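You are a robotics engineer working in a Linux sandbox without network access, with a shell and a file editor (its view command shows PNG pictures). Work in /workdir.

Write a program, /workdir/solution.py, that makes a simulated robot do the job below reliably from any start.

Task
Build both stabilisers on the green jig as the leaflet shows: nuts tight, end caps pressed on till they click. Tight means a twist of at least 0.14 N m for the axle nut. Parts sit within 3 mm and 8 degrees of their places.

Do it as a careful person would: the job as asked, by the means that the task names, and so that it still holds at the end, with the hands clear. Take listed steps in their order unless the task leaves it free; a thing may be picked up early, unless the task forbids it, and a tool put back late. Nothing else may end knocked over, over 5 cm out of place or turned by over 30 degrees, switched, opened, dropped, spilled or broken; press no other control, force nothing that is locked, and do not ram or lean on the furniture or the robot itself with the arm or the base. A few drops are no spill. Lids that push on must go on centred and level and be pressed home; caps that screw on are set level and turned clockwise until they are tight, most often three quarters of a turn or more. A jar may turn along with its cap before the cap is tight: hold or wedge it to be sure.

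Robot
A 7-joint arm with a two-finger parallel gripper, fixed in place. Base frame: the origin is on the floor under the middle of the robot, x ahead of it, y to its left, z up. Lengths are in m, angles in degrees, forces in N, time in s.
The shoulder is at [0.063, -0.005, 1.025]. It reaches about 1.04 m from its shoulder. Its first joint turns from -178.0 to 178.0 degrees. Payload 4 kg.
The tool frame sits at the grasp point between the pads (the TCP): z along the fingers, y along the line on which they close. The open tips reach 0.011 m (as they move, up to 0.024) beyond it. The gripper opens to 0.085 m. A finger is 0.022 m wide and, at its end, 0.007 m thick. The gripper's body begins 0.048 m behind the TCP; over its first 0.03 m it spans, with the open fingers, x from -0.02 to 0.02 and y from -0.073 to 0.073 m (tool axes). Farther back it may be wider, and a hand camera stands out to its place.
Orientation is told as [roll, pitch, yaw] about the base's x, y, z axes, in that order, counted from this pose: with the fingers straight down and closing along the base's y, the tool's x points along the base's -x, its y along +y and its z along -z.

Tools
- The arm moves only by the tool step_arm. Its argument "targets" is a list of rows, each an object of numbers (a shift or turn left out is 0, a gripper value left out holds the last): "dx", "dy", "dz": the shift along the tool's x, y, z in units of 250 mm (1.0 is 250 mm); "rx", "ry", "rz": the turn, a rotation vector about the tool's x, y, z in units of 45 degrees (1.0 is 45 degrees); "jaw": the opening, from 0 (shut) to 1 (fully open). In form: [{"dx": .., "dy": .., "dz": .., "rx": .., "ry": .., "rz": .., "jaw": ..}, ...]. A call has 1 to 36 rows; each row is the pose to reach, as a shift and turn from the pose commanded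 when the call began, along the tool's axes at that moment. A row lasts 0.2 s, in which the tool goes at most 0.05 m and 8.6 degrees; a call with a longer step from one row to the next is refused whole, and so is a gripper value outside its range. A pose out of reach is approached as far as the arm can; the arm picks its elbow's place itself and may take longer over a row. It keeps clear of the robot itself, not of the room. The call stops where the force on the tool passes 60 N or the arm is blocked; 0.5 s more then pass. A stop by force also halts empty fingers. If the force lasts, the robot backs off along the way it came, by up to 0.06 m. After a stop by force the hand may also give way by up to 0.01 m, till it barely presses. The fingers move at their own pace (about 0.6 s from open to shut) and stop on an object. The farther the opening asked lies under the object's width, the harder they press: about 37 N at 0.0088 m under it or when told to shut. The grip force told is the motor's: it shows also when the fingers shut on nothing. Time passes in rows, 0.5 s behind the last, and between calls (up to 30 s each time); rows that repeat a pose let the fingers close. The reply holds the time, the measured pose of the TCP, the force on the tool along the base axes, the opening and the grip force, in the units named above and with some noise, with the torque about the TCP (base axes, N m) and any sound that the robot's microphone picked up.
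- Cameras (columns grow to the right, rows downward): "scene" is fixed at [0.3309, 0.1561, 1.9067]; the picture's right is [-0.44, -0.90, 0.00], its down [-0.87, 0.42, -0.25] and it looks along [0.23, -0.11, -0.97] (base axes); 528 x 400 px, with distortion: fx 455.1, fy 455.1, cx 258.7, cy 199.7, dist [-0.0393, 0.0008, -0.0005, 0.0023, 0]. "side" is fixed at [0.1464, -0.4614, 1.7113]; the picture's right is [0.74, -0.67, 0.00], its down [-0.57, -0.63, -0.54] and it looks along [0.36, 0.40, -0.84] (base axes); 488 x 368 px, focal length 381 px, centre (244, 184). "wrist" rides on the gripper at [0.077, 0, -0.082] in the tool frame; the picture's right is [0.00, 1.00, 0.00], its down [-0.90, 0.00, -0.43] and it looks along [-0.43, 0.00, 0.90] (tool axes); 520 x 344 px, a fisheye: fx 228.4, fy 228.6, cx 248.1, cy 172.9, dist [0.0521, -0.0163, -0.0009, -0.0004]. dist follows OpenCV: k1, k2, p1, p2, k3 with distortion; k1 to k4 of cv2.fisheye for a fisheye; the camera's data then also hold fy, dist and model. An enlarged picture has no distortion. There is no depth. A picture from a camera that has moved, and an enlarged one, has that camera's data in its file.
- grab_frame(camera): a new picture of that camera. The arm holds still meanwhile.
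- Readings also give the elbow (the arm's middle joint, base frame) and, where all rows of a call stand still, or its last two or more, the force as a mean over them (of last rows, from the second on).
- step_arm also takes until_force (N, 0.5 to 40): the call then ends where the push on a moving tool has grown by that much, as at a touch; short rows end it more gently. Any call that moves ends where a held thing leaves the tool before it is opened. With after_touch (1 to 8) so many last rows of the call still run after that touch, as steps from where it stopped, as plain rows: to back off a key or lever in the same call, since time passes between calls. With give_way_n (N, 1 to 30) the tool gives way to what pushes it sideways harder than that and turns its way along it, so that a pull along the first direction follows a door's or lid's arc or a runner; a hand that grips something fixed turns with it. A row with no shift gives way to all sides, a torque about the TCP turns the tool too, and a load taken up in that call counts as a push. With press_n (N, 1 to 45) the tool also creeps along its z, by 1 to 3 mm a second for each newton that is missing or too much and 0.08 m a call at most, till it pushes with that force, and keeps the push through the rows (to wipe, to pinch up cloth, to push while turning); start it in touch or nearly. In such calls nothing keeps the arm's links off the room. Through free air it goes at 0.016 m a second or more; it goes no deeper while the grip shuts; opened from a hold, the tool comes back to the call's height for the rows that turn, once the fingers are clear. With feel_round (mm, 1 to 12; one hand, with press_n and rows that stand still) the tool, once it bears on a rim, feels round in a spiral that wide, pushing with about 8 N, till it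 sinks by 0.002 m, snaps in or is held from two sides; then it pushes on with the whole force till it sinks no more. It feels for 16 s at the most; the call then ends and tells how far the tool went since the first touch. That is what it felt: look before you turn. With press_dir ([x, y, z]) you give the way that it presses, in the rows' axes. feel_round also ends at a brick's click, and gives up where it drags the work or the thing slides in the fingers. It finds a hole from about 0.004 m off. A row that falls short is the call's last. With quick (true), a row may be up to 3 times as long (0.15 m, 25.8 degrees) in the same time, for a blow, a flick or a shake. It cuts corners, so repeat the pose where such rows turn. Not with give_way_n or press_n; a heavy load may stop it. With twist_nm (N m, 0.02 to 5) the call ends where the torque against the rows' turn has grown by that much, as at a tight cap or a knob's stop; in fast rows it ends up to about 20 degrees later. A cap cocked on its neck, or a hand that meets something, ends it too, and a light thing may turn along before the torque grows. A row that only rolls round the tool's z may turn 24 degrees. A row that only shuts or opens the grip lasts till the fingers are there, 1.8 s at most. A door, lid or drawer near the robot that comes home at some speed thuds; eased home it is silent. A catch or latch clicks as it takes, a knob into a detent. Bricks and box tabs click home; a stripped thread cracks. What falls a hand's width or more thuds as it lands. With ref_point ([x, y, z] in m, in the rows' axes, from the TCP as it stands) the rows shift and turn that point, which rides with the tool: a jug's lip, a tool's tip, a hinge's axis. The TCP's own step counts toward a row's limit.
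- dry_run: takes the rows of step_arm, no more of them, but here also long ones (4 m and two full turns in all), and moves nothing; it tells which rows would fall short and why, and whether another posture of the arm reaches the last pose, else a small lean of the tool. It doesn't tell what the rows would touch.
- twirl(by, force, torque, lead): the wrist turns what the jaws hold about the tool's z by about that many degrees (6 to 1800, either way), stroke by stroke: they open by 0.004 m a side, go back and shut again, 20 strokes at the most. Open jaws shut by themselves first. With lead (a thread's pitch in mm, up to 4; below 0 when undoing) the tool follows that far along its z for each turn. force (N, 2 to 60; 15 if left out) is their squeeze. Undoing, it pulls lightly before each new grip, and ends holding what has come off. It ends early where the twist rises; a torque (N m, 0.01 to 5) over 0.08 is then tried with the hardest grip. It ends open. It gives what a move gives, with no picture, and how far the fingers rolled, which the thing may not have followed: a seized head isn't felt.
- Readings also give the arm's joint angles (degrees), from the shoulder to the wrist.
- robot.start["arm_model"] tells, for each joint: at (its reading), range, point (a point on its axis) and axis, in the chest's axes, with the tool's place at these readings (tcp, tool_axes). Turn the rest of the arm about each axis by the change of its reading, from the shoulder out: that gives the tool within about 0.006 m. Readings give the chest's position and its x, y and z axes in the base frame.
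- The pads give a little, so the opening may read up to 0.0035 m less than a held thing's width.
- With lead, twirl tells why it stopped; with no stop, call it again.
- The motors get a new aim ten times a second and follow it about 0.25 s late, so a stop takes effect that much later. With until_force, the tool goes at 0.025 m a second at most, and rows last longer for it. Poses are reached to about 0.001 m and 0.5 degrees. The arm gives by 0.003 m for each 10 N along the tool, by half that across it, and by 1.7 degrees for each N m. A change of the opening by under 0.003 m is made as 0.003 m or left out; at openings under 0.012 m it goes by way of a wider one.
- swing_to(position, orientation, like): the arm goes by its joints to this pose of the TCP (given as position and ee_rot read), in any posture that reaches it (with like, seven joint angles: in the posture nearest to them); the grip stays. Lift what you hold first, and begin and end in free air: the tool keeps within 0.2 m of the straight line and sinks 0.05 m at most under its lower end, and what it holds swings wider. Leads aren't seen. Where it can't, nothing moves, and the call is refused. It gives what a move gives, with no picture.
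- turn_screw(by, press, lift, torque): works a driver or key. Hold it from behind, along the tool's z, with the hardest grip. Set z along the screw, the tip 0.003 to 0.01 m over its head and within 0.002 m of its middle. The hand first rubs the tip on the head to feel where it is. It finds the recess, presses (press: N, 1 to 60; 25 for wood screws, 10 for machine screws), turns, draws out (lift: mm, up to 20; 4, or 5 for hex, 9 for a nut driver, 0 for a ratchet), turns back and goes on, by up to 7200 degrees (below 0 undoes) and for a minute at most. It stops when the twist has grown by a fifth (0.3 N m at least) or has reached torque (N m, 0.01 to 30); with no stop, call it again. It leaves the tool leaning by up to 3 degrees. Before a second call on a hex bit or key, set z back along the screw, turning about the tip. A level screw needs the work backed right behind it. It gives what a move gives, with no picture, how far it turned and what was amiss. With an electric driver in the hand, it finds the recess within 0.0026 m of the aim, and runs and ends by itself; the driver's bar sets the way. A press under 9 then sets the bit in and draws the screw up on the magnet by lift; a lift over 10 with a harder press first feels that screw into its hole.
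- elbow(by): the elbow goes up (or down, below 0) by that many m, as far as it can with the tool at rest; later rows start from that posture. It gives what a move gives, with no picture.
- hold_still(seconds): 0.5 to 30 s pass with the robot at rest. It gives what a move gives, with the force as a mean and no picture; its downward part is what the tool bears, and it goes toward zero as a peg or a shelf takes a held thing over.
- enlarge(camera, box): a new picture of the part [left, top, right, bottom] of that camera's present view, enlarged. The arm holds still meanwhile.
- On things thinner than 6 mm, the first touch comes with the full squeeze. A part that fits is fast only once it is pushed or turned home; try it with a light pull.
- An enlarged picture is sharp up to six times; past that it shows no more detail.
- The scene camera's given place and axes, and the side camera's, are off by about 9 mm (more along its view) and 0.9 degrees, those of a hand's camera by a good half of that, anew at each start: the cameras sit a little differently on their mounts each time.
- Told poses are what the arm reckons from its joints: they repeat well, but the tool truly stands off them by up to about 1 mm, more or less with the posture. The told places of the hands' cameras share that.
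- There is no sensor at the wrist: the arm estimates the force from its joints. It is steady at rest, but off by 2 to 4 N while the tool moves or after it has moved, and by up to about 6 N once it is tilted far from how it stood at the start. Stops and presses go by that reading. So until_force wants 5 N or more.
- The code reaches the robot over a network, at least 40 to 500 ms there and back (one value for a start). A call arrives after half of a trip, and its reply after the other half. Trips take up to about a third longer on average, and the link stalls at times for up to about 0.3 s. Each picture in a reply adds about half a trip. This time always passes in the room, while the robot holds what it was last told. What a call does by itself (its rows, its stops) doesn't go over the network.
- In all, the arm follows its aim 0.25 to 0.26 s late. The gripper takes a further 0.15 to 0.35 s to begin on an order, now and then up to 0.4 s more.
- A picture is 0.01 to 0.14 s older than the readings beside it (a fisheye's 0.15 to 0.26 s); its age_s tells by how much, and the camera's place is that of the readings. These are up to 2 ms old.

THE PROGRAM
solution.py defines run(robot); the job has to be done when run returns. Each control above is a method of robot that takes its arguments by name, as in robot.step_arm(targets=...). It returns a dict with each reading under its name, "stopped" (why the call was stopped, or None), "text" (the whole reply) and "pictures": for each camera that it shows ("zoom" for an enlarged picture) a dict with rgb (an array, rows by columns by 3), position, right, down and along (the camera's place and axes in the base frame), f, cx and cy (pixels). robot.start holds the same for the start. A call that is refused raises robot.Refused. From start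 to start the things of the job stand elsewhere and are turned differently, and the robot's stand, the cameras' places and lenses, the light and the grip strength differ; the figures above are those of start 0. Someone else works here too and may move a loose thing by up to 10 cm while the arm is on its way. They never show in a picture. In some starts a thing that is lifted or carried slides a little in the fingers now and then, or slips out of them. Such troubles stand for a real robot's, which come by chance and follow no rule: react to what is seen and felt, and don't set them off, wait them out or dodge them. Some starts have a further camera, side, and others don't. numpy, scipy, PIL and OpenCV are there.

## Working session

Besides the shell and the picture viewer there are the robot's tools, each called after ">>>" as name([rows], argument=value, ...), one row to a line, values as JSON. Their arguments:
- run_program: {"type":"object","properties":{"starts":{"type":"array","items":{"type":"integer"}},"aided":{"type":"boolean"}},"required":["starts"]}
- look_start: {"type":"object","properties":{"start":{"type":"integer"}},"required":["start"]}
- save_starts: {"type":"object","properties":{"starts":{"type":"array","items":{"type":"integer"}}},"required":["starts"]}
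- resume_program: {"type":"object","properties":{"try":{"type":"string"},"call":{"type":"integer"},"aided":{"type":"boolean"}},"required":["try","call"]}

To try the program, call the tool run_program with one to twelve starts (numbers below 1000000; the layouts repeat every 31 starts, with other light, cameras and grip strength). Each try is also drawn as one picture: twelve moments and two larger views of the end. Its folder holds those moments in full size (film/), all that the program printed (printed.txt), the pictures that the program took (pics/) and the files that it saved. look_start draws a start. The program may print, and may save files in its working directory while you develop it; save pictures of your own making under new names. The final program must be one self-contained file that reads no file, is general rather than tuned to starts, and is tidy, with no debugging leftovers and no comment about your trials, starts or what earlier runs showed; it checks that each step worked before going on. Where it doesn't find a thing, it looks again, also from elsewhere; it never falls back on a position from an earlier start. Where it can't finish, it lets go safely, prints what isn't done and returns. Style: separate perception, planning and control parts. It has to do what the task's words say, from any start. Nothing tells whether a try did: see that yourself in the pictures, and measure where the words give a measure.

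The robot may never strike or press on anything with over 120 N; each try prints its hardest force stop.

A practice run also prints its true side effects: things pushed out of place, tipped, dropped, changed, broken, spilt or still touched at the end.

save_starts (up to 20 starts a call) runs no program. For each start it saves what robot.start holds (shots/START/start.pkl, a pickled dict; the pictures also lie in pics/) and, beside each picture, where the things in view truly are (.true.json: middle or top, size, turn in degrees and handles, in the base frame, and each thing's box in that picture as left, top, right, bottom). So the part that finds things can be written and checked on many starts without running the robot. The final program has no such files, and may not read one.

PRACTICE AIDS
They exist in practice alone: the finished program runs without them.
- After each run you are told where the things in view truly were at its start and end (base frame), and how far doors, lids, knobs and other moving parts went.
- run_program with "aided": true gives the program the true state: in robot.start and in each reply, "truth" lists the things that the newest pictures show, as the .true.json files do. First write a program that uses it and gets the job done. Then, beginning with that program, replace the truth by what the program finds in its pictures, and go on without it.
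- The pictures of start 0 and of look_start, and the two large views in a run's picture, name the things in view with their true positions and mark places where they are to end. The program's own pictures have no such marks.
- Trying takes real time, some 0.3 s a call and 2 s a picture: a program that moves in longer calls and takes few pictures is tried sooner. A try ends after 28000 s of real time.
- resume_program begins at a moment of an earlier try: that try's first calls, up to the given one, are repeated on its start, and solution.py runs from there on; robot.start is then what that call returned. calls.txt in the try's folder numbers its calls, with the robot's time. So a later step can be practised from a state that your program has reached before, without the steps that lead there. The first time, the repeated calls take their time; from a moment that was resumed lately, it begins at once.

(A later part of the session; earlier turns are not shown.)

View /workdir/tmp/a.png

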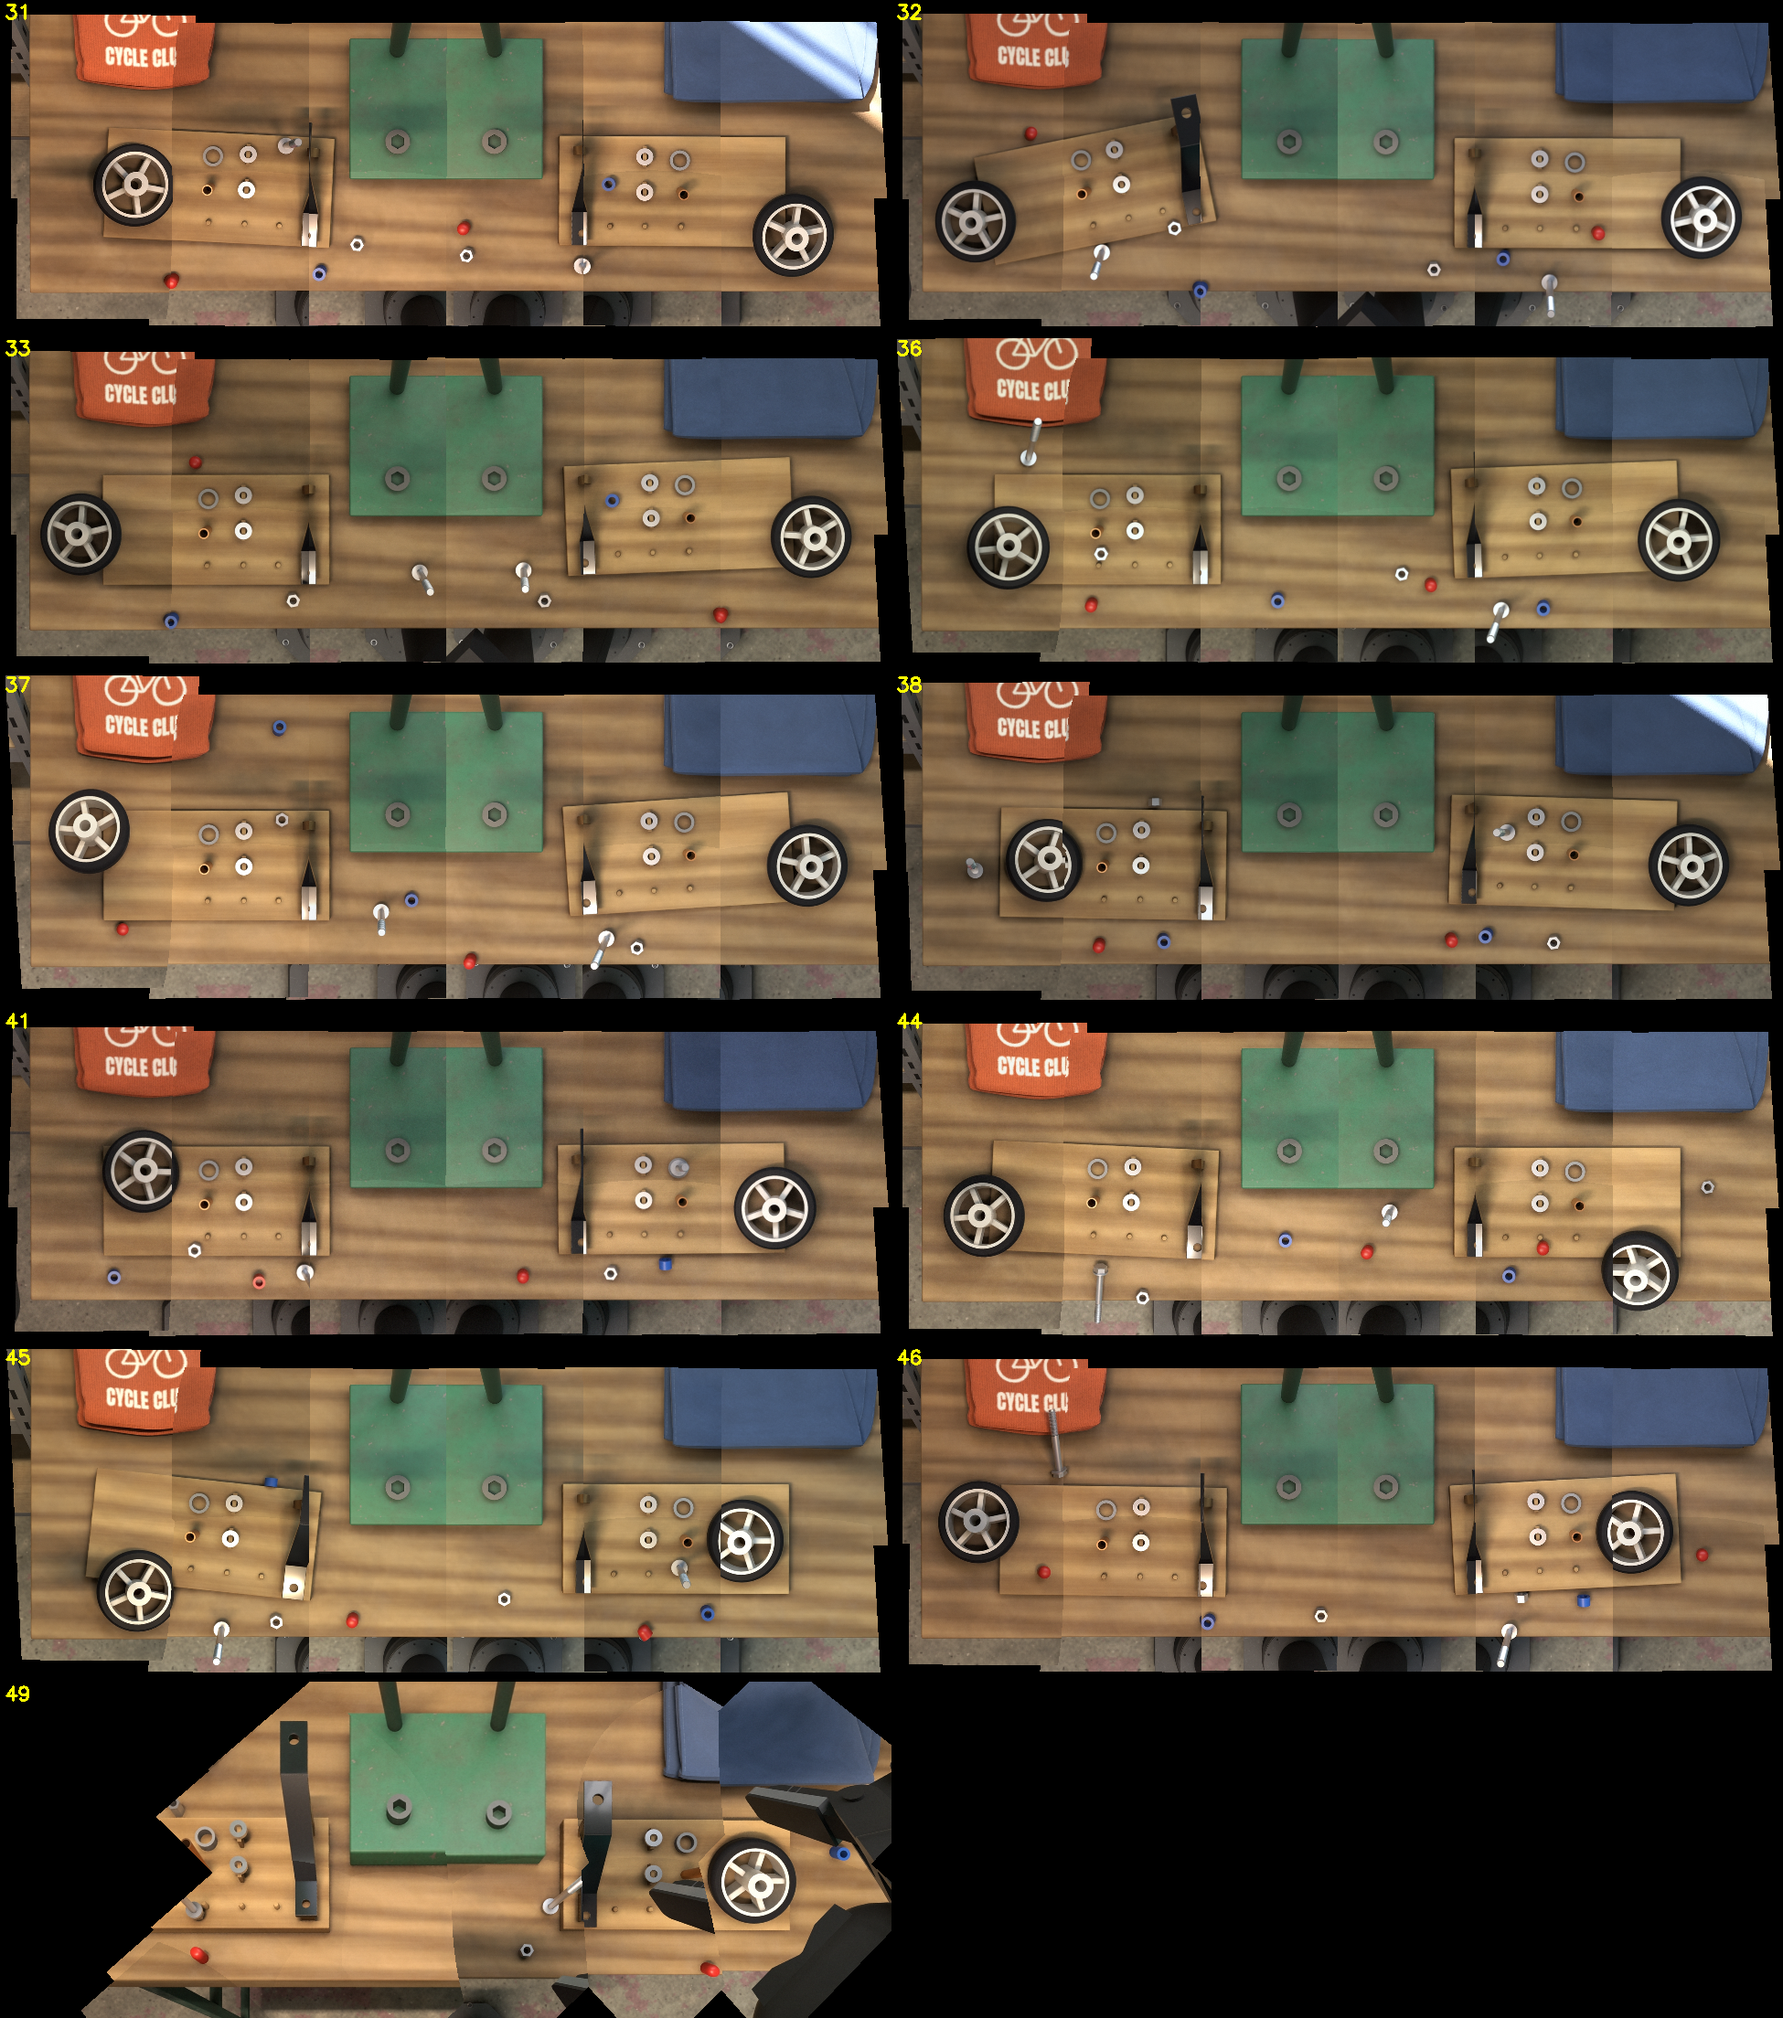

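```bash
cd /workdir && ls && wc -l src/*.py exp/*.py tools/* && cat build.sh
```

```text
__pycache__
build.sh
exp
pics
runs
shots
solution.py
src
start0
tmp
tools
   16 src/00_head.py
  225 src/10_geometry.py
  122 src/20_models.py
  186 src/30_fit.py
   33 src/40_scene.py
   24 src/42_calibrate.py
   33 src/44_find.py
  217 src/50_plan.py
  118 src/60_arm.py
   67 src/70_job.py
   15 exp/devhead.py
   17 exp/e1.py
   37 exp/e2.py
   37 exp/e3.py
   37 exp/e4.py
   19 exp/e5.py
   31 exp/lib0.py
   15 exp/m1.py
   24 exp/m2.py
   95 exp/mlib.py
    6 exp/s1.py
   81 tools/dev.py
    3 tools/lg.sh
   14 tools/mont.py
   10 tools/show.py
   13 tools/truth.py
 1495 total
#!/bin/sh
cd /workdir; cat src/*.py "$@" > solution.py; python -m py_compile solution.py
```

```bash
cd /workdir && cat src/00_head.py src/10_geometry.py src/20_models.py
```

```text
"""Builds the two stabilisers on the green jig, in the order of the leaflet.

Lengths are in mm and angles in degrees; poses are 4 x 4 matrices. The file has five
parts: geometry and part models, perception, planning, control, and the job itself.
"""
import functools
import itertools
import operator
from dataclasses import dataclass

import cv2
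import numpy as np
from scipy import ndimage
from scipy.optimize import least_squares
from scipy.spatial.transform import Rotation


# ======================================================================================
# Geometry
# ======================================================================================

UP = np.array([0.0, 0.0, 1.0])
LEVEL = np.eye(3)[:2]
inverse = np.linalg.inv
norm = np.linalg.norm
first = operator.itemgetter(0)


def frame(axes, place):
    pose = np.eye(4)
    pose[:3, :3], pose[:3, 3] = axes, place
    return pose


def shift(x=0.0, y=0.0, z=0.0):
    return frame(np.eye(3), (x, y, z))


def turn(axis, degrees):
    i, j = {"x": (1, 2), "y": (2, 0), "z": (0, 1)}[axis]
    c, s = np.cos(np.radians(degrees)), np.sin(np.radians(degrees))
    pose = np.eye(4)
    pose[i, i], pose[i, j], pose[j, i], pose[j, j] = c, -s, s, c
    return pose


def small_motion(values):
    """The pose for a shift (three values) and a rotation vector (three values)."""
    return frame(Rotation.from_rotvec(values[3:], degrees=True).as_matrix(), values[:3])


def motion_values(pose):
    return np.r_[pose[:3, 3], Rotation.from_matrix(pose[:3, :3]).as_rotvec(degrees=True)]


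def placed(pose, points):
    return np.asarray(points, float) @ pose[:3, :3].T + pose[:3, 3]


def unit(vectors):
    return vectors / np.maximum(norm(vectors, axis=-1, keepdims=True), 1e-9)


def heading(vector):
    return np.degrees(np.arctan2(vector[1], vector[0]))


def wrapped(angle, period=360.0):
    return (angle + period / 2) % period - period / 2


def angle_between(a, b):
    return np.degrees(np.arccos(np.clip(unit(a) @ unit(b), -1, 1)))


def tilt_of(pose):
    return angle_between(pose[:3, 2], UP)


def swing(a, b):
    """The shortest rotation that takes direction a to direction b."""
    return Rotation.from_rotvec(unit(np.cross(a, b)) * angle_between(a, b), degrees=True).as_matrix()


def levelled(pose):
    return frame(swing(pose[:3, 2], UP) @ pose[:3, :3], pose[:3, 3])


def raised(pose, height):
    return shift(z=height) @ pose


def along(a, b, step):
    """Evenly spaced points between a and b."""
    a, b = np.asarray(a, float), np.asarray(b, float)
    count = max(1, int(round(norm(b - a) / step)))
    return a + (b - a) * ((np.arange(count) + 0.5) / count)[:, None]


class Round:
    """A body of revolution about z with a convex section: (radius, height) pairs from below."""

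    def __init__(self, *profile, bore=0.0, at=np.eye(4)):
        self.at, self.back = at, inverse(at)
        self.starts = np.array([(bore, profile[0][1]), *profile, (bore, profile[-1][1])], float)
        self.ends = np.roll(self.starts, -1, 0)
        if not bore:
            self.starts, self.ends = self.starts[:-1], self.ends[:-1]
        self.normals = unit(self.ends - self.starts) @ [[0, -1], [1, 0]]
        self.offsets = (self.normals * self.ends).sum(1)

    def distance(self, points, overshoot=0.0):
        local = placed(self.back, points)
        radius, height = np.hypot(local[..., 0], local[..., 1]), local[..., 2]
        return np.max([radius * n[0] + height * n[1] - offset - overshoot * abs(n[1])
                       for n, offset in zip(self.normals, self.offsets)], axis=0)

    def _ring(self, radius, height, step):
        angles = np.linspace(0, 2 * np.pi, 4 * int(np.pi * radius / step / 2 + 1), endpoint=False)
        outward = np.c_[np.cos(angles), np.sin(angles), np.zeros(len(angles))]
        return radius * outward + height * UP, outward

    def edges(self, eye, step):
        """Points and tangents of the creases, and of the outline as seen from the eye."""
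        eye = placed(self.back, eye)
        points, tangents = [], []
        for corner, below, above in zip(self.ends, self.normals, np.roll(self.normals, -1, 0)):
            ring, outward = self._ring(*corner, step)
            facing = [((eye - ring) * (n[0] * outward + n[1] * UP)).sum(1) > 0 for n in (below, above)]
            drawn = ((facing[0] != facing[1]) | (below @ above < 0.85)) & (corner[0] > 0)
            points.append(ring[drawn])
            tangents.append(np.cross(UP, outward[drawn]))
        for a, b, n, offset in zip(self.starts, self.ends, self.normals, self.offsets):
            cosine = (offset - n[1] * eye[2]) / (n[0] * np.hypot(*eye[:2]) + 1e-9)
            for side in (-1, 1) if abs(cosine) < 1 else ():
                angle = np.arctan2(eye[1], eye[0]) + side * np.arccos(cosine)
                plane = np.array([[np.cos(angle), np.sin(angle), 0], UP])
                points.append(along(a, b, step) @ plane)
                tangents.append(np.tile(unit(b - a) @ plane, (len(points[-1]), 1)))
        return placed(self.at, np.vstack(points)), np.vstack(tangents) @ self.at[:3, :3].T

    def skin(self, step):
        """Points and normals spread over the surface."""
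        points, normals = [], []
        for a, b, n in zip(self.starts, self.ends, self.normals):
            for radius, height in along(a, b, step):
                ring, outward = self._ring(radius, height, step)
                points.append(ring)
                normals.append(n[0] * outward + n[1] * UP)
        return placed(self.at, np.vstack(points)), np.vstack(normals) @ self.at[:3, :3].T


class Prism:
    """A convex polygon (corners anticlockwise) drawn out along z from low to high."""

    def __init__(self, corners, low, high, at=np.eye(4)):
        corners = np.array(corners, float)
        self.foot, self.top = (placed(at, np.c_[corners, np.full(len(corners), z)]) for z in (low, high))
        axis = at[:3, 2]
        walls = unit(np.cross(np.roll(self.foot, -1, 0) - self.foot, axis))
        self.normals = np.vstack([walls, -axis, axis])
        self.offsets = (self.normals * np.vstack([self.foot, self.foot[0], self.top[0]])).sum(1)
        self.is_end = np.r_[np.zeros(len(walls)), 1, 1]

    def distance(self, points, overshoot=0.0):
        return (points @ self.normals.T - self.offsets - overshoot * self.is_end).max(-1)

    def edges(self, eye, step):
        lines = [*zip(self.foot, np.roll(self.foot, -1, 0)), *zip(self.top, np.roll(self.top, -1, 0)),
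                 *zip(self.foot, self.top)]
        points = [along(a, b, step) for a, b in lines]
        tangents = [np.tile(unit(b - a), (len(p), 1)) for (a, b), p in zip(lines, points)]
        return np.vstack(points), np.vstack(tangents)

    def skin(self, step):
        following = np.roll(np.arange(len(self.foot)), -1)
        faces = [np.array([self.foot[i], self.foot[j], self.top[j], self.top[i]]) for i, j in enumerate(following)]
        points, normals = [], []
        for face, normal in zip([*faces, self.foot, self.top], self.normals):
            side = unit(face[1] - face[0])
            axes = np.array([side, np.cross(normal, side)])
            flat = (face - face[0]) @ axes.T
            spans = [along([low], [high], step)[:, 0] for low, high in zip(flat.min(0), flat.max(0))]
            grid = face[0] + np.array(list(itertools.product(*spans))) @ axes
            points.append(grid[self.distance(grid) < 0.01])
            normals.append(np.tile(normal, (len(points[-1]), 1)))
        return np.vstack(points), np.vstack(normals)


def tube(radius, low, high, x=0.0, y=0.0, bore=0.0):
    return Round((radius, low), (radius, high), bore=bore, at=shift(x, y))


def box(xs, ys, zs, at=np.eye(4)):
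    (x0, x1), (y0, y1) = sorted(xs), sorted(ys)
    return Prism([(x0, y0), (x1, y0), (x1, y1), (x0, y1)], *sorted(zs), at=at)


def hexagon(across_flats, low, high):
    """A hexagonal prism with two flats facing along x."""
    angles = np.radians(np.arange(30, 390, 60))
    return Prism(across_flats / np.sqrt(3) * np.c_[np.cos(angles), np.sin(angles)], low, high)


class Shape:
    """Solids joined together, less some holes."""

    def __init__(self, solids, holes=(), step=1.0, spacing=1.8):
        self.solids, self.holes, self.step = list(solids), list(holes), step
        points, normals = map(np.vstack, zip(*(solid.skin(spacing) for solid in self.solids)))
        outside = (self.distance(points + 0.2 * normals) > 0.1) & (self.distance(points) < 0.05)
        self.points, self.normals = points[outside], normals[outside]
        rims = np.vstack([solid.edges(1e4 * UP, spacing)[0] for solid in self.solids])
        self.hull = np.vstack([self.points, rims])
        self.low, self.high = self.hull.min(0), self.hull.max(0)
        self.middle = (self.low + self.high) / 2
        self.radius = norm(self.hull - self.middle, axis=1).max()

    def distance(self, points):
        """Signed distance from the surface; beside corners it errs on the near side."""
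        distance = np.min([solid.distance(points) for solid in self.solids], axis=0)
        for hole in self.holes:
            distance = np.maximum(distance, -hole.distance(points, overshoot=0.5))
        return distance

    def hides(self, points, eye):
        """Which of the points this shape hides from the eye."""
        rays = unit(eye - points)
        nearest = ((self.middle - points) * rays).sum(1)
        entry = np.maximum(nearest - self.radius, 0)
        lengths = entry[:, None] + np.r_[0.4, 1:12:1.2, 12:2 * self.radius:min(2 * self.step, 3.5)]
        samples = points[:, None] + lengths[..., None] * rays[:, None]
        within = np.all((samples > self.low - 1) & (samples < self.high + 1), axis=-1)
        within[within] = self.distance(samples[within]) < -0.04
        return within.any(1)

    def visible_edges(self, eye, step):
        points, tangents = map(np.vstack, zip(*(body.edges(eye, step) for body in self.solids + self.holes)))
        seen = (np.abs(self.distance(points)) < 0.05) & ~self.hides(points, eye)
        return points[seen], tangents[seen]



# ======================================================================================
# Models of the parts, the jig, the kit boards and the hand
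# ======================================================================================

SIDEWAYS = frame([[0, 0, 1], [1, 0, 0], [0, 1, 0]], (0, 0, 0))  # draws a (y, z) section out along x
POINTING_DOWN = turn("y", 180)
FULL_OPENING = 85.0

PLATE_HEIGHT = 22.0
SOCKET_HEIGHT = 7.5
SOCKETS = [(-72.0, -48.0), (72.0, -48.0)]
POST_OFFSET = 130.0
POST_HEIGHT = 121.0
PIN_TOP = 134.0
BOARD_HEIGHT = 12.0
BOLT_LENGTH = 88.6


@dataclass(eq=False)
class Kind:
    """A kind of part. Its frame has z along the bolt, from the face that goes down."""
    name: str
    shape: Shape
    colour: str
    width: float  # between the pads
    grip: tuple  # the ends (y, z) of the line that the pads should cover
    leans: tuple  # the least and the greatest lean of the hand with which it can be fitted
    period: int = 0  # the turn about z after which it looks the same; 0 if it is round
    reversible: bool = False

    @property
    def height(self):
        return self.shape.high[2]


def _wheel():
    rim = tube(44.9, 0, 24.6, bore=40.8)
    tyre = Round((52.9, 0), (57.5, 6.3), (57.5, 18.3), (52.9, 24.6), bore=44.9)
    return Shape([tube(16, 0, 37, bore=7.5), rim, tyre], step=1.5)


def _bracket():
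    start, foot, knee, end, rise, thickness, mitre = -16.1, 31.7, 93.3, 149.5, 60.3, 3.9, 1.6
    under = [(start, 0), (foot, 0), (knee, rise), (end, rise)]
    over = [(y - mitre * (y in (foot, knee)), z + thickness) for y, z in under]
    lengths = [Prism([under[i], under[i + 1], over[i + 1], over[i]], -15, 15, SIDEWAYS) for i in range(3)]
    return Shape(lengths, [tube(5.6, 0, thickness), tube(5.9, rise, rise + thickness, y=POST_OFFSET)], step=1.5)


def _bolt():
    shank = Round((4.9, 8.6), (4.9, BOLT_LENGTH - 1), (4, BOLT_LENGTH))
    return Shape([hexagon(17, 0, 7.2), tube(11.5, 7.2, 8.6), shank])


def _cap():
    dome = [(9 * np.cos(angle), 12 + 6 * np.sin(angle)) for angle in np.radians(np.arange(0, 90, 14))]
    return Shape([Round((9, 0), *dome)], [tube(5, 0, 11)], step=0.7)


def _ring(radius, bore, height):
    return Shape([tube(radius, 0, height, bore=bore)], step=0.7)


BOLT = Kind("bolt", _bolt(), "steel", 9.8, ((0, 33), (0, 61)), (0, 0), period=60)
BUSH = Kind("bush", _ring(6.95, 5.3, 38), "brass", 13.9, ((0, 18), (0, 38)), (-35, 10), reversible=True)
WHEEL = Kind("wheel", _wheel(), "black", 32.0, ((0, 24), (0, 37)), (-40, 10))
WASHER = Kind("washer", _ring(12, 5.4, 2.5), "steel", 24.0, ((0, -3), (0, 5.5)), (-30, 10), reversible=True)
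SPACER = Kind("spacer", _ring(9.5, 5.4, 12), "blue", 19.0, ((0, 2), (0, 12)), (-35, 10), reversible=True)
BRACKET = Kind("bracket", _bracket(), "black", 30.0, ((58, 28.5), (72, 42)), (-30, -10), period=360)
NUT = Kind("nut", Shape([hexagon(17.05, 0, 10)], [tube(5.25, 0, 10)], step=0.7), "steel", 17.0,
           ((0, 2), (0, 10)), (0, 0), period=60, reversible=True)
CAP = Kind("cap", _cap(), "red", 18.0, ((0, 3), (0, 12)), (0, 0))

# The leaflet's steps, each with the height of the part's seat above the jig's plate.
STEPS = [(BOLT, 0.0), (BUSH, 8.6), (WHEEL, 8.6), (WASHER, 46.6), (SPACER, 49.1),
         (BRACKET, 61.1), (WASHER, 65.1), (NUT, 67.6), (CAP, 78.0)]

# The jig's frame lies in the middle of the plate's top, with y from the sockets to the posts.
SOCKET = Shape([tube(17, 0, SOCKET_HEIGHT)], [hexagon(17.75, 0, SOCKET_HEIGHT)])
JIG = Shape([box((-140, 140), (-100, 100), (-PLATE_HEIGHT, 0)),
             *(tube(17, 0, SOCKET_HEIGHT, x, y) for x, y in SOCKETS),
             *(tube(11, 0, POST_HEIGHT, x, y + POST_OFFSET) for x, y in SOCKETS),
             *(tube(4.5, POST_HEIGHT, PIN_TOP, x, y + POST_OFFSET) for x, y in SOCKETS)], step=5)
BOLT_HEAD = Shape([hexagon(17, 0, 7.2), tube(11.8, 7.2, 8.6)])
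BOLT_TIP = Shape([Round((4.9, -8), (4.9, -1), (4, 0))], step=0.4)


@functools.cache
def board_shape(side):
    """A kit board with its rests and pegs. The left one (side -1) mirrors the right one."""
    def block(x, y, half_x, half_y, height):
        return box((side * x - half_x, side * x + half_x), (y - half_y, y + half_y), (0, height))

    return Shape([box((-165, 165), (-80, 80), (-BOARD_HEIGHT, 0)), tube(14.3, 0, 6, side * 10, 45, bore=10.5),
                  *(tube(3.5, 0, 6, side * x, -50) for x in (-90, -40, 12)),
                  block(-40, 0, 2.8, 15, 9), block(-40, 50, 2.8, 15, 9), block(-135, 58, 10, 6, 72)], step=2.5)


def tip_reach(opening):
    """How far the finger tips stand beyond the TCP; they swing on 57 mm links."""
    return np.sqrt(57.15 ** 2 - (opening / 2 - 4.9) ** 2) - 32.8


@functools.cache
def finger_shape(narrow, wide):
    """The room, in the tool's frame, that the fingers sweep between two openings."""
    tip, inner, outer = tip_reach(narrow), narrow / 2, wide / 2
    return Shape([solid for side in (-1, 1) for solid in (
        box((-11, 11), (side * inner, side * (outer + 7)), (tip - 38, tip)),
        box((-13.5, 13.5), (side * (inner + 7), side * (outer + 14.5)), (tip - 48, tip - 6.5)))], step=2, spacing=3)


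@functools.cache
def hand_shape(opening):
    """The hand behind the fingers: knuckles, body and camera."""
    knuckle, back = opening / 2 + 30, tip_reach(opening) - 48
    section = [(-75, -90), (75, -90), (75, -60), (knuckle, back), (-knuckle, back), (-75, -60)]
    gap = box((-30, 30), (-opening / 2 - 12, opening / 2 + 12), (-48, 0))
    return Shape([Prism(section, -20, 20, SIDEWAYS), tube(45, -320, -72), box((-62, 112), (-22, 22), (-175, -72))],
                 [gap], step=4, spacing=8)
```

```bash
cd /workdir && cat src/30_fit.py src/40_scene.py src/42_calibrate.py src/44_find.py
```

```text
# ======================================================================================
# Perception: fitting models to pictures
# ======================================================================================

class View:
    """An undistorted picture with the pose of its camera (x right, y down, z ahead)."""

    def __init__(self, rgb, pose, focal, centre, screens=()):
        self.rgb, self.pose, self.focal, self.centre = rgb, pose, focal, np.array(centre, float)
        self.screens = list(screens)  # (shape, pose) of things that block the sight
        self.smooth = cv2.GaussianBlur(rgb.astype(np.float32), (0, 0), 0.9)
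        self._fields = {}

    @property
    def eye(self):
        return self.pose[:3, 3]

    def project(self, points):
        local = (np.asarray(points, float) - self.eye) @ self.pose[:3, :3]
        return self.centre + self.focal * local[..., :2] / np.maximum(local[..., 2:], 1.0)

    def drawn(self, pose, points, tangents):
        """Pixels and normals of the edge points of a shape that has this pose."""
        pixels = self.project(placed(pose, points))
        ahead = unit(self.project(placed(pose, points + 0.1 * tangents)) - pixels)
        return pixels, ahead @ [[0, -1], [1, 0]]

    def rays(self, pixels):
        flat = (np.asarray(pixels, float) - self.centre) / self.focal
        return np.concatenate([flat, np.ones_like(flat[..., :1])], axis=-1) @ self.pose[:3, :3].T

    def on_plane(self, pixels, point, normal=UP):
        """Where the pixels' rays meet the plane through the point."""
        rays = self.rays(pixels)
        return self.eye + rays * (((point - self.eye) @ normal) / (rays @ normal))[..., None]

    def shows(self, pixels, margin=3):
        return np.all((pixels >= margin) & (pixels <= np.array(self.rgb.shape[1::-1]) - 1 - margin), axis=-1)

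    def pixel_size(self, point):
        return max((point - self.eye) @ self.pose[:3, 2], 1.0) / self.focal

    def blocked(self, points):
        hidden = np.zeros(len(points), bool)
        for shape, pose in self.screens:
            back = inverse(pose)
            hidden |= shape.hides(placed(back, points), placed(back, self.eye))
        return hidden

    def colours(self, pixels):
        pixels = pixels.astype(np.float32)
        return cv2.remap(self.smooth, pixels[..., 0], pixels[..., 1], cv2.INTER_LINEAR,
                         borderMode=cv2.BORDER_REPLICATE)

    def edge_field(self, scale):
        """Edge directions of the picture shrunk by scale, as the cosine and sine of twice the
        normal's angle, each times a weight that nears one on every clear edge."""
        if scale not in self._fields:
            small = cv2.resize(self.rgb.astype(np.float32), None, fx=1 / scale, fy=1 / scale,
                               interpolation=cv2.INTER_AREA)
            small = cv2.GaussianBlur(small, (0, 0), 0.7)
            gx, gy = (cv2.Sobel(small, cv2.CV_32F, *order, scale=1 / 8) for order in ((1, 0), (0, 1)))
            xx, yy, xy = (gx * gx).sum(2), (gy * gy).sum(2), (gx * gy).sum(2)
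            floor = 30 + 0.15 * cv2.dilate(xx + yy, np.ones((3, 3)))
            self._fields[scale] = np.dstack([xx - yy, 2 * xy]) / (xx + yy + floor)[..., None]
        return self._fields[scale]


def doubled(normals):
    """Unit normals in the form that the edge field has."""
    return np.c_[normals[:, 0] ** 2 - normals[:, 1] ** 2, 2 * normals.prod(1)].astype(np.float32)


class Outline:
    """The edges of a shape that a view should show."""

    def __init__(self, view, shape, pose, screened=True, step=None):
        self.view = view
        self.points, self.tangents = shape.visible_edges(placed(inverse(pose), view.eye), step or shape.step)
        self.total = len(self.points)
        if screened:
            world = placed(pose, self.points)
            seen = view.shows(view.project(world)) & ~view.blocked(world)
            self.points, self.tangents = self.points[seen], self.tangents[seen]

    def drawn(self, pose):
        return self.view.drawn(pose, self.points, self.tangents)

    def measure(self, pose, reach):
        """Look up to reach pixels to each side of every edge point for an edge of the picture.
        Gives the pixels found, the normals, how far off they lie and how clear they are."""
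        pixels, normals = self.drawn(pose)
        steps = np.arange(-reach - 2, reach + 3)
        line = pixels[:, None] + steps[:, None] * normals[:, None]
        sideways = (normals @ [[0, -1], [1, 0]])[:, None]
        left, right = self.view.colours(line - sideways), self.view.colours(line + sideways)
        middle = (left + right + self.view.colours(line)) / 3
        across = norm(middle[:, 2:] - middle[:, :-2], axis=-1) / 2
        lengthwise = norm(right - left, axis=-1)[:, 2:-2] / 2
        before, peak, after = across[:, :-2], across[:, 1:-1], across[:, 2:]
        clarity = np.clip((peak ** 2 - 6 * lengthwise ** 2) / (peak ** 2 + 9), 0, 1)
        clarity *= (peak >= before) & (peak >= after)
        merit = clarity * np.sqrt(peak) * np.exp(-(steps[2:-2] / reach) ** 2)
        best = np.arange(len(pixels)), merit.argmax(1)
        bend = np.minimum(before[best] - 2 * peak[best] + after[best], -1e-6)
        offsets = best[1] - reach + np.clip((before[best] - after[best]) / (2 * bend), -0.5, 0.5)
        return pixels + offsets[:, None] * normals, normals, offsets, clarity[best]


def slide(views, shape, pose, reach, grain, plane=LEVEL):
    """Slide the shape by up to reach, along the plane's two directions, to where its outline best
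    matches the pictures at a coarseness of grain. Gives the match (at most one) and that pose."""
    steps = np.arange(-np.ceil(reach / grain), np.ceil(reach / grain) + 1) * grain
    offsets = np.stack(np.meshgrid(steps, steps), axis=-1).reshape(-1, 2) @ plane
    match, expected = np.zeros(len(offsets)), 1.0
    for view in views:
        outline = Outline(view, shape, pose, screened=False, step=max(shape.step, 1.5 * grain))
        if not len(outline.points):
            continue
        scale = max(1, int(round(grain / view.pixel_size(placed(pose, shape.middle)))))
        pixels, normals = outline.drawn(pose)
        local = ((placed(pose, outline.points) - view.eye) @ view.pose[:3, :3]).astype(np.float32)
        x, y, z = local.T[:, None] + (offsets @ view.pose[:3, :3]).astype(np.float32).T[..., None]
        zoom = np.float32(view.focal / scale) / np.maximum(z, 1)
        left, top = ((view.centre + 0.5) / scale - 0.5).astype(np.float32)
        field = cv2.remap(view.edge_field(scale), left + x * zoom, top + y * zoom, cv2.INTER_LINEAR)
        match += field.reshape(len(offsets), -1) @ doubled(normals).ravel()
        expected += max(view.shows(pixels).sum(), 0.5 * len(pixels) / len(views))
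    return match.max() / expected, shift(*offsets[match.argmax()]) @ pose


def refine(views, shape, pose, slack, axes=np.eye(3), reach=1.2):
    """Fit the shape's pose to the edges in the views, from up to reach away. Slack tells how
    freely it may shift along and turn about the axes. Gives the share of its edges that the
    pictures bear out, and the pose."""
    pivot = frame(axes, placed(pose, shape.middle))
    rest, slack = inverse(pivot) @ pose, np.maximum(slack, 1e-4)
    size = np.mean([view.pixel_size(pivot[:3, 3]) for view in views])

    def posed(values):
        return pivot @ small_motion(values) @ rest

    values, outlines = np.zeros(6), []
    for count, share in enumerate((1, 1, 0.7, 0.5, 0.35, 0.25, 0, 0)):
        pixels = max(2, int(round(share * reach / size)))
        if count % 3 == 0:
            outlines = [Outline(view, shape, posed(values)) for view in views]
            outlines = [outline for outline in outlines if len(outline.points) >= 8]
            if not outlines:
                return 0.0, pose
        current, nudged = posed(values), [posed(values + 0.01 * axis) for axis in np.eye(6)]
        rows, errors = [np.diag(1 / slack)], [-values / slack]
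        for outline in outlines:
            _, normals, offsets, clarity = outline.measure(current, pixels)
            drawn = outline.view.project(np.array([placed(p, outline.points) for p in (current, *nudged)]))
            weights = np.sqrt(clarity) / (1 + (offsets / (0.6 * pixels)) ** 2) / (0.5 * pixels)
            rows.append(((drawn[1:] - drawn[0]) * normals).sum(-1).T / 0.01 * weights[:, None])
            errors.append(offsets * weights)
        values = values + np.linalg.lstsq(np.vstack(rows), np.concatenate(errors), rcond=None)[0]
    borne, expected = 0.0, 0.0
    for outline in outlines:
        _, _, offsets, clarity = outline.measure(posed(values), 3)
        borne += (clarity * np.exp(-(offsets / 1.8) ** 4)).sum()
        expected += max(len(outline.points), 0.35 * outline.total)
    return borne / expected, posed(values)



def turned_to_head(views, pose, turns=np.arange(-30, 30, 0.5)):
    """The bolt's pose, turned to match the corners of its head that show beneath the flange."""
    def evidence(candidate):
        total, count = 0.0, 5
        for view in views:
            eye = placed(inverse(candidate), view.eye)
            points, tangents = BOLT_HEAD.solids[0].edges(eye, 0.25)
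            seen = ~BOLT_HEAD.hides(points, eye)
            pixels, normals = view.drawn(candidate, points[seen], tangents[seen])
            for step in (-1, 0, 1):
                at = (pixels + step * normals).T[::-1]
                field = [ndimage.map_coordinates(view.edge_field(1)[..., k], at, order=1) for k in (0, 1)]
                total += (np.transpose(field) * doubled(normals)).sum()
            count += len(pixels)
        return total / np.sqrt(count)

    return max((pose @ turn("z", angle) for angle in turns), key=evidence)


@dataclass(eq=False)
class Part:
    kind: Kind
    pose: np.ndarray
    score: float = 1.0

    @property
    def middle(self):
        return placed(self.pose, self.kind.shape.middle)


class Scene:
    """What is known of the bench and the things on it."""

    def __init__(self):
        self.jig = None
        self.sockets = []
        self.boards = []  # (shape, pose)
        self.loose = []
        self.fitted = []

    @property
    def bench(self):
        return self.jig[2, 3] - PLATE_HEIGHT

    def bodies(self, without=None):
        parts = [(part.kind.shape, part.pose) for part in self.loose + self.fitted if part is not without]
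        return [(JIG, self.jig)] + self.boards + parts

    def terrain(self, without=None):
        return Terrain(self.jig, np.vstack([placed(pose, shape.hull) for shape, pose in self.bodies(without)]))


def calibrate(sightings):
    """From sightings (view, socket number, socket pose) taken from several sides, find how the
    camera is off its given place. Gives that correction, both sockets and the misfit."""
    marks = tube(17, 0, SOCKET_HEIGHT).edges(1e4 * UP, 15)[0]
    seen = [(view.pose, number, placed(inverse(view.pose) @ pose, marks)) for view, number, pose in sightings]

    def sockets(values):
        places = values[6:].reshape(2, 3)
        return [shift(*place) @ turn("z", heading(places[1] - places[0])) for place in places]

    def misfit(values):
        correction, poses = small_motion(values[:6]), sockets(values)
        errors = []
        for camera, number, points in seen:
            error = placed(inverse(camera @ correction) @ poses[number], marks) - points
            depth = (error * unit(points)).sum(1, keepdims=True) * unit(points)
            errors.append(error - 0.9 * depth)
        return np.ravel(errors)

    guesses = [np.mean([pose[:3, 3] for _, n, pose in sightings if n == number], axis=0) for number in (0, 1)]
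    result = least_squares(misfit, np.r_[np.zeros(6), np.ravel(guesses)], loss="soft_l1", f_scale=0.3)
    return small_motion(result.x[:6]), sockets(result.x), np.sqrt(np.mean(result.fun ** 2))


def has_colour(rgb, colour):
    """Which of these pixels have the colour, judged mostly by the ratios of their channels."""
    red, green, blue = np.moveaxis(np.log(rgb + 8.0), -1, 0)
    redness, blueness = red - green, blue - green
    return {"green": (redness < -0.15) & (blueness < -0.12)}[colour]


def find_jig(view):
    """The jig's pose, first from the size of a green patch and then from its edges, or None."""
    mask = has_colour(view.smooth, "green").astype(np.uint8)
    mask = cv2.morphologyEx(mask, cv2.MORPH_OPEN, np.ones((3, 3), np.uint8))
    best, found = 0.5, None
    for contour in cv2.findContours(mask, cv2.RETR_EXTERNAL, cv2.CHAIN_APPROX_NONE)[0]:
        size = int(np.sqrt(cv2.contourArea(contour)) / 4)
        if size < 12:
            continue
        patch = cv2.morphologyEx(cv2.fillPoly(np.zeros_like(mask), [contour], 1), cv2.MORPH_OPEN,
                                 cv2.getStructuringElement(cv2.MORPH_ELLIPSE, (size | 1, size | 1)))
        if not patch.any():
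            continue
        flat = view.on_plane(np.argwhere(patch)[:, ::-1], view.eye - UP) - view.eye
        centre, sides, angle = cv2.minAreaRect(flat[:, :2].astype(np.float32))
        depth = np.sqrt(np.prod((JIG.high - JIG.low)[:2]) / np.prod(sides))
        yaw = angle + 90 * (sides[1] > sides[0])
        guesses = [shift(*(view.eye + depth * scale * np.r_[centre, -1])) @ turn("z", yaw + half + extra)
                   for scale in (0.97, 1, 1.03, 1.06, 1.09) for half in (0, 180) for extra in (-3, 0, 3)]
        pose = max((slide([view], JIG, guess, 30, 3) for guess in guesses), key=first)[1]
        support, pose = refine([view], JIG, pose, (20, 20, 20, 0, 0, 5), reach=6)
        if support > best:
            best, found = support, pose
    return found
```

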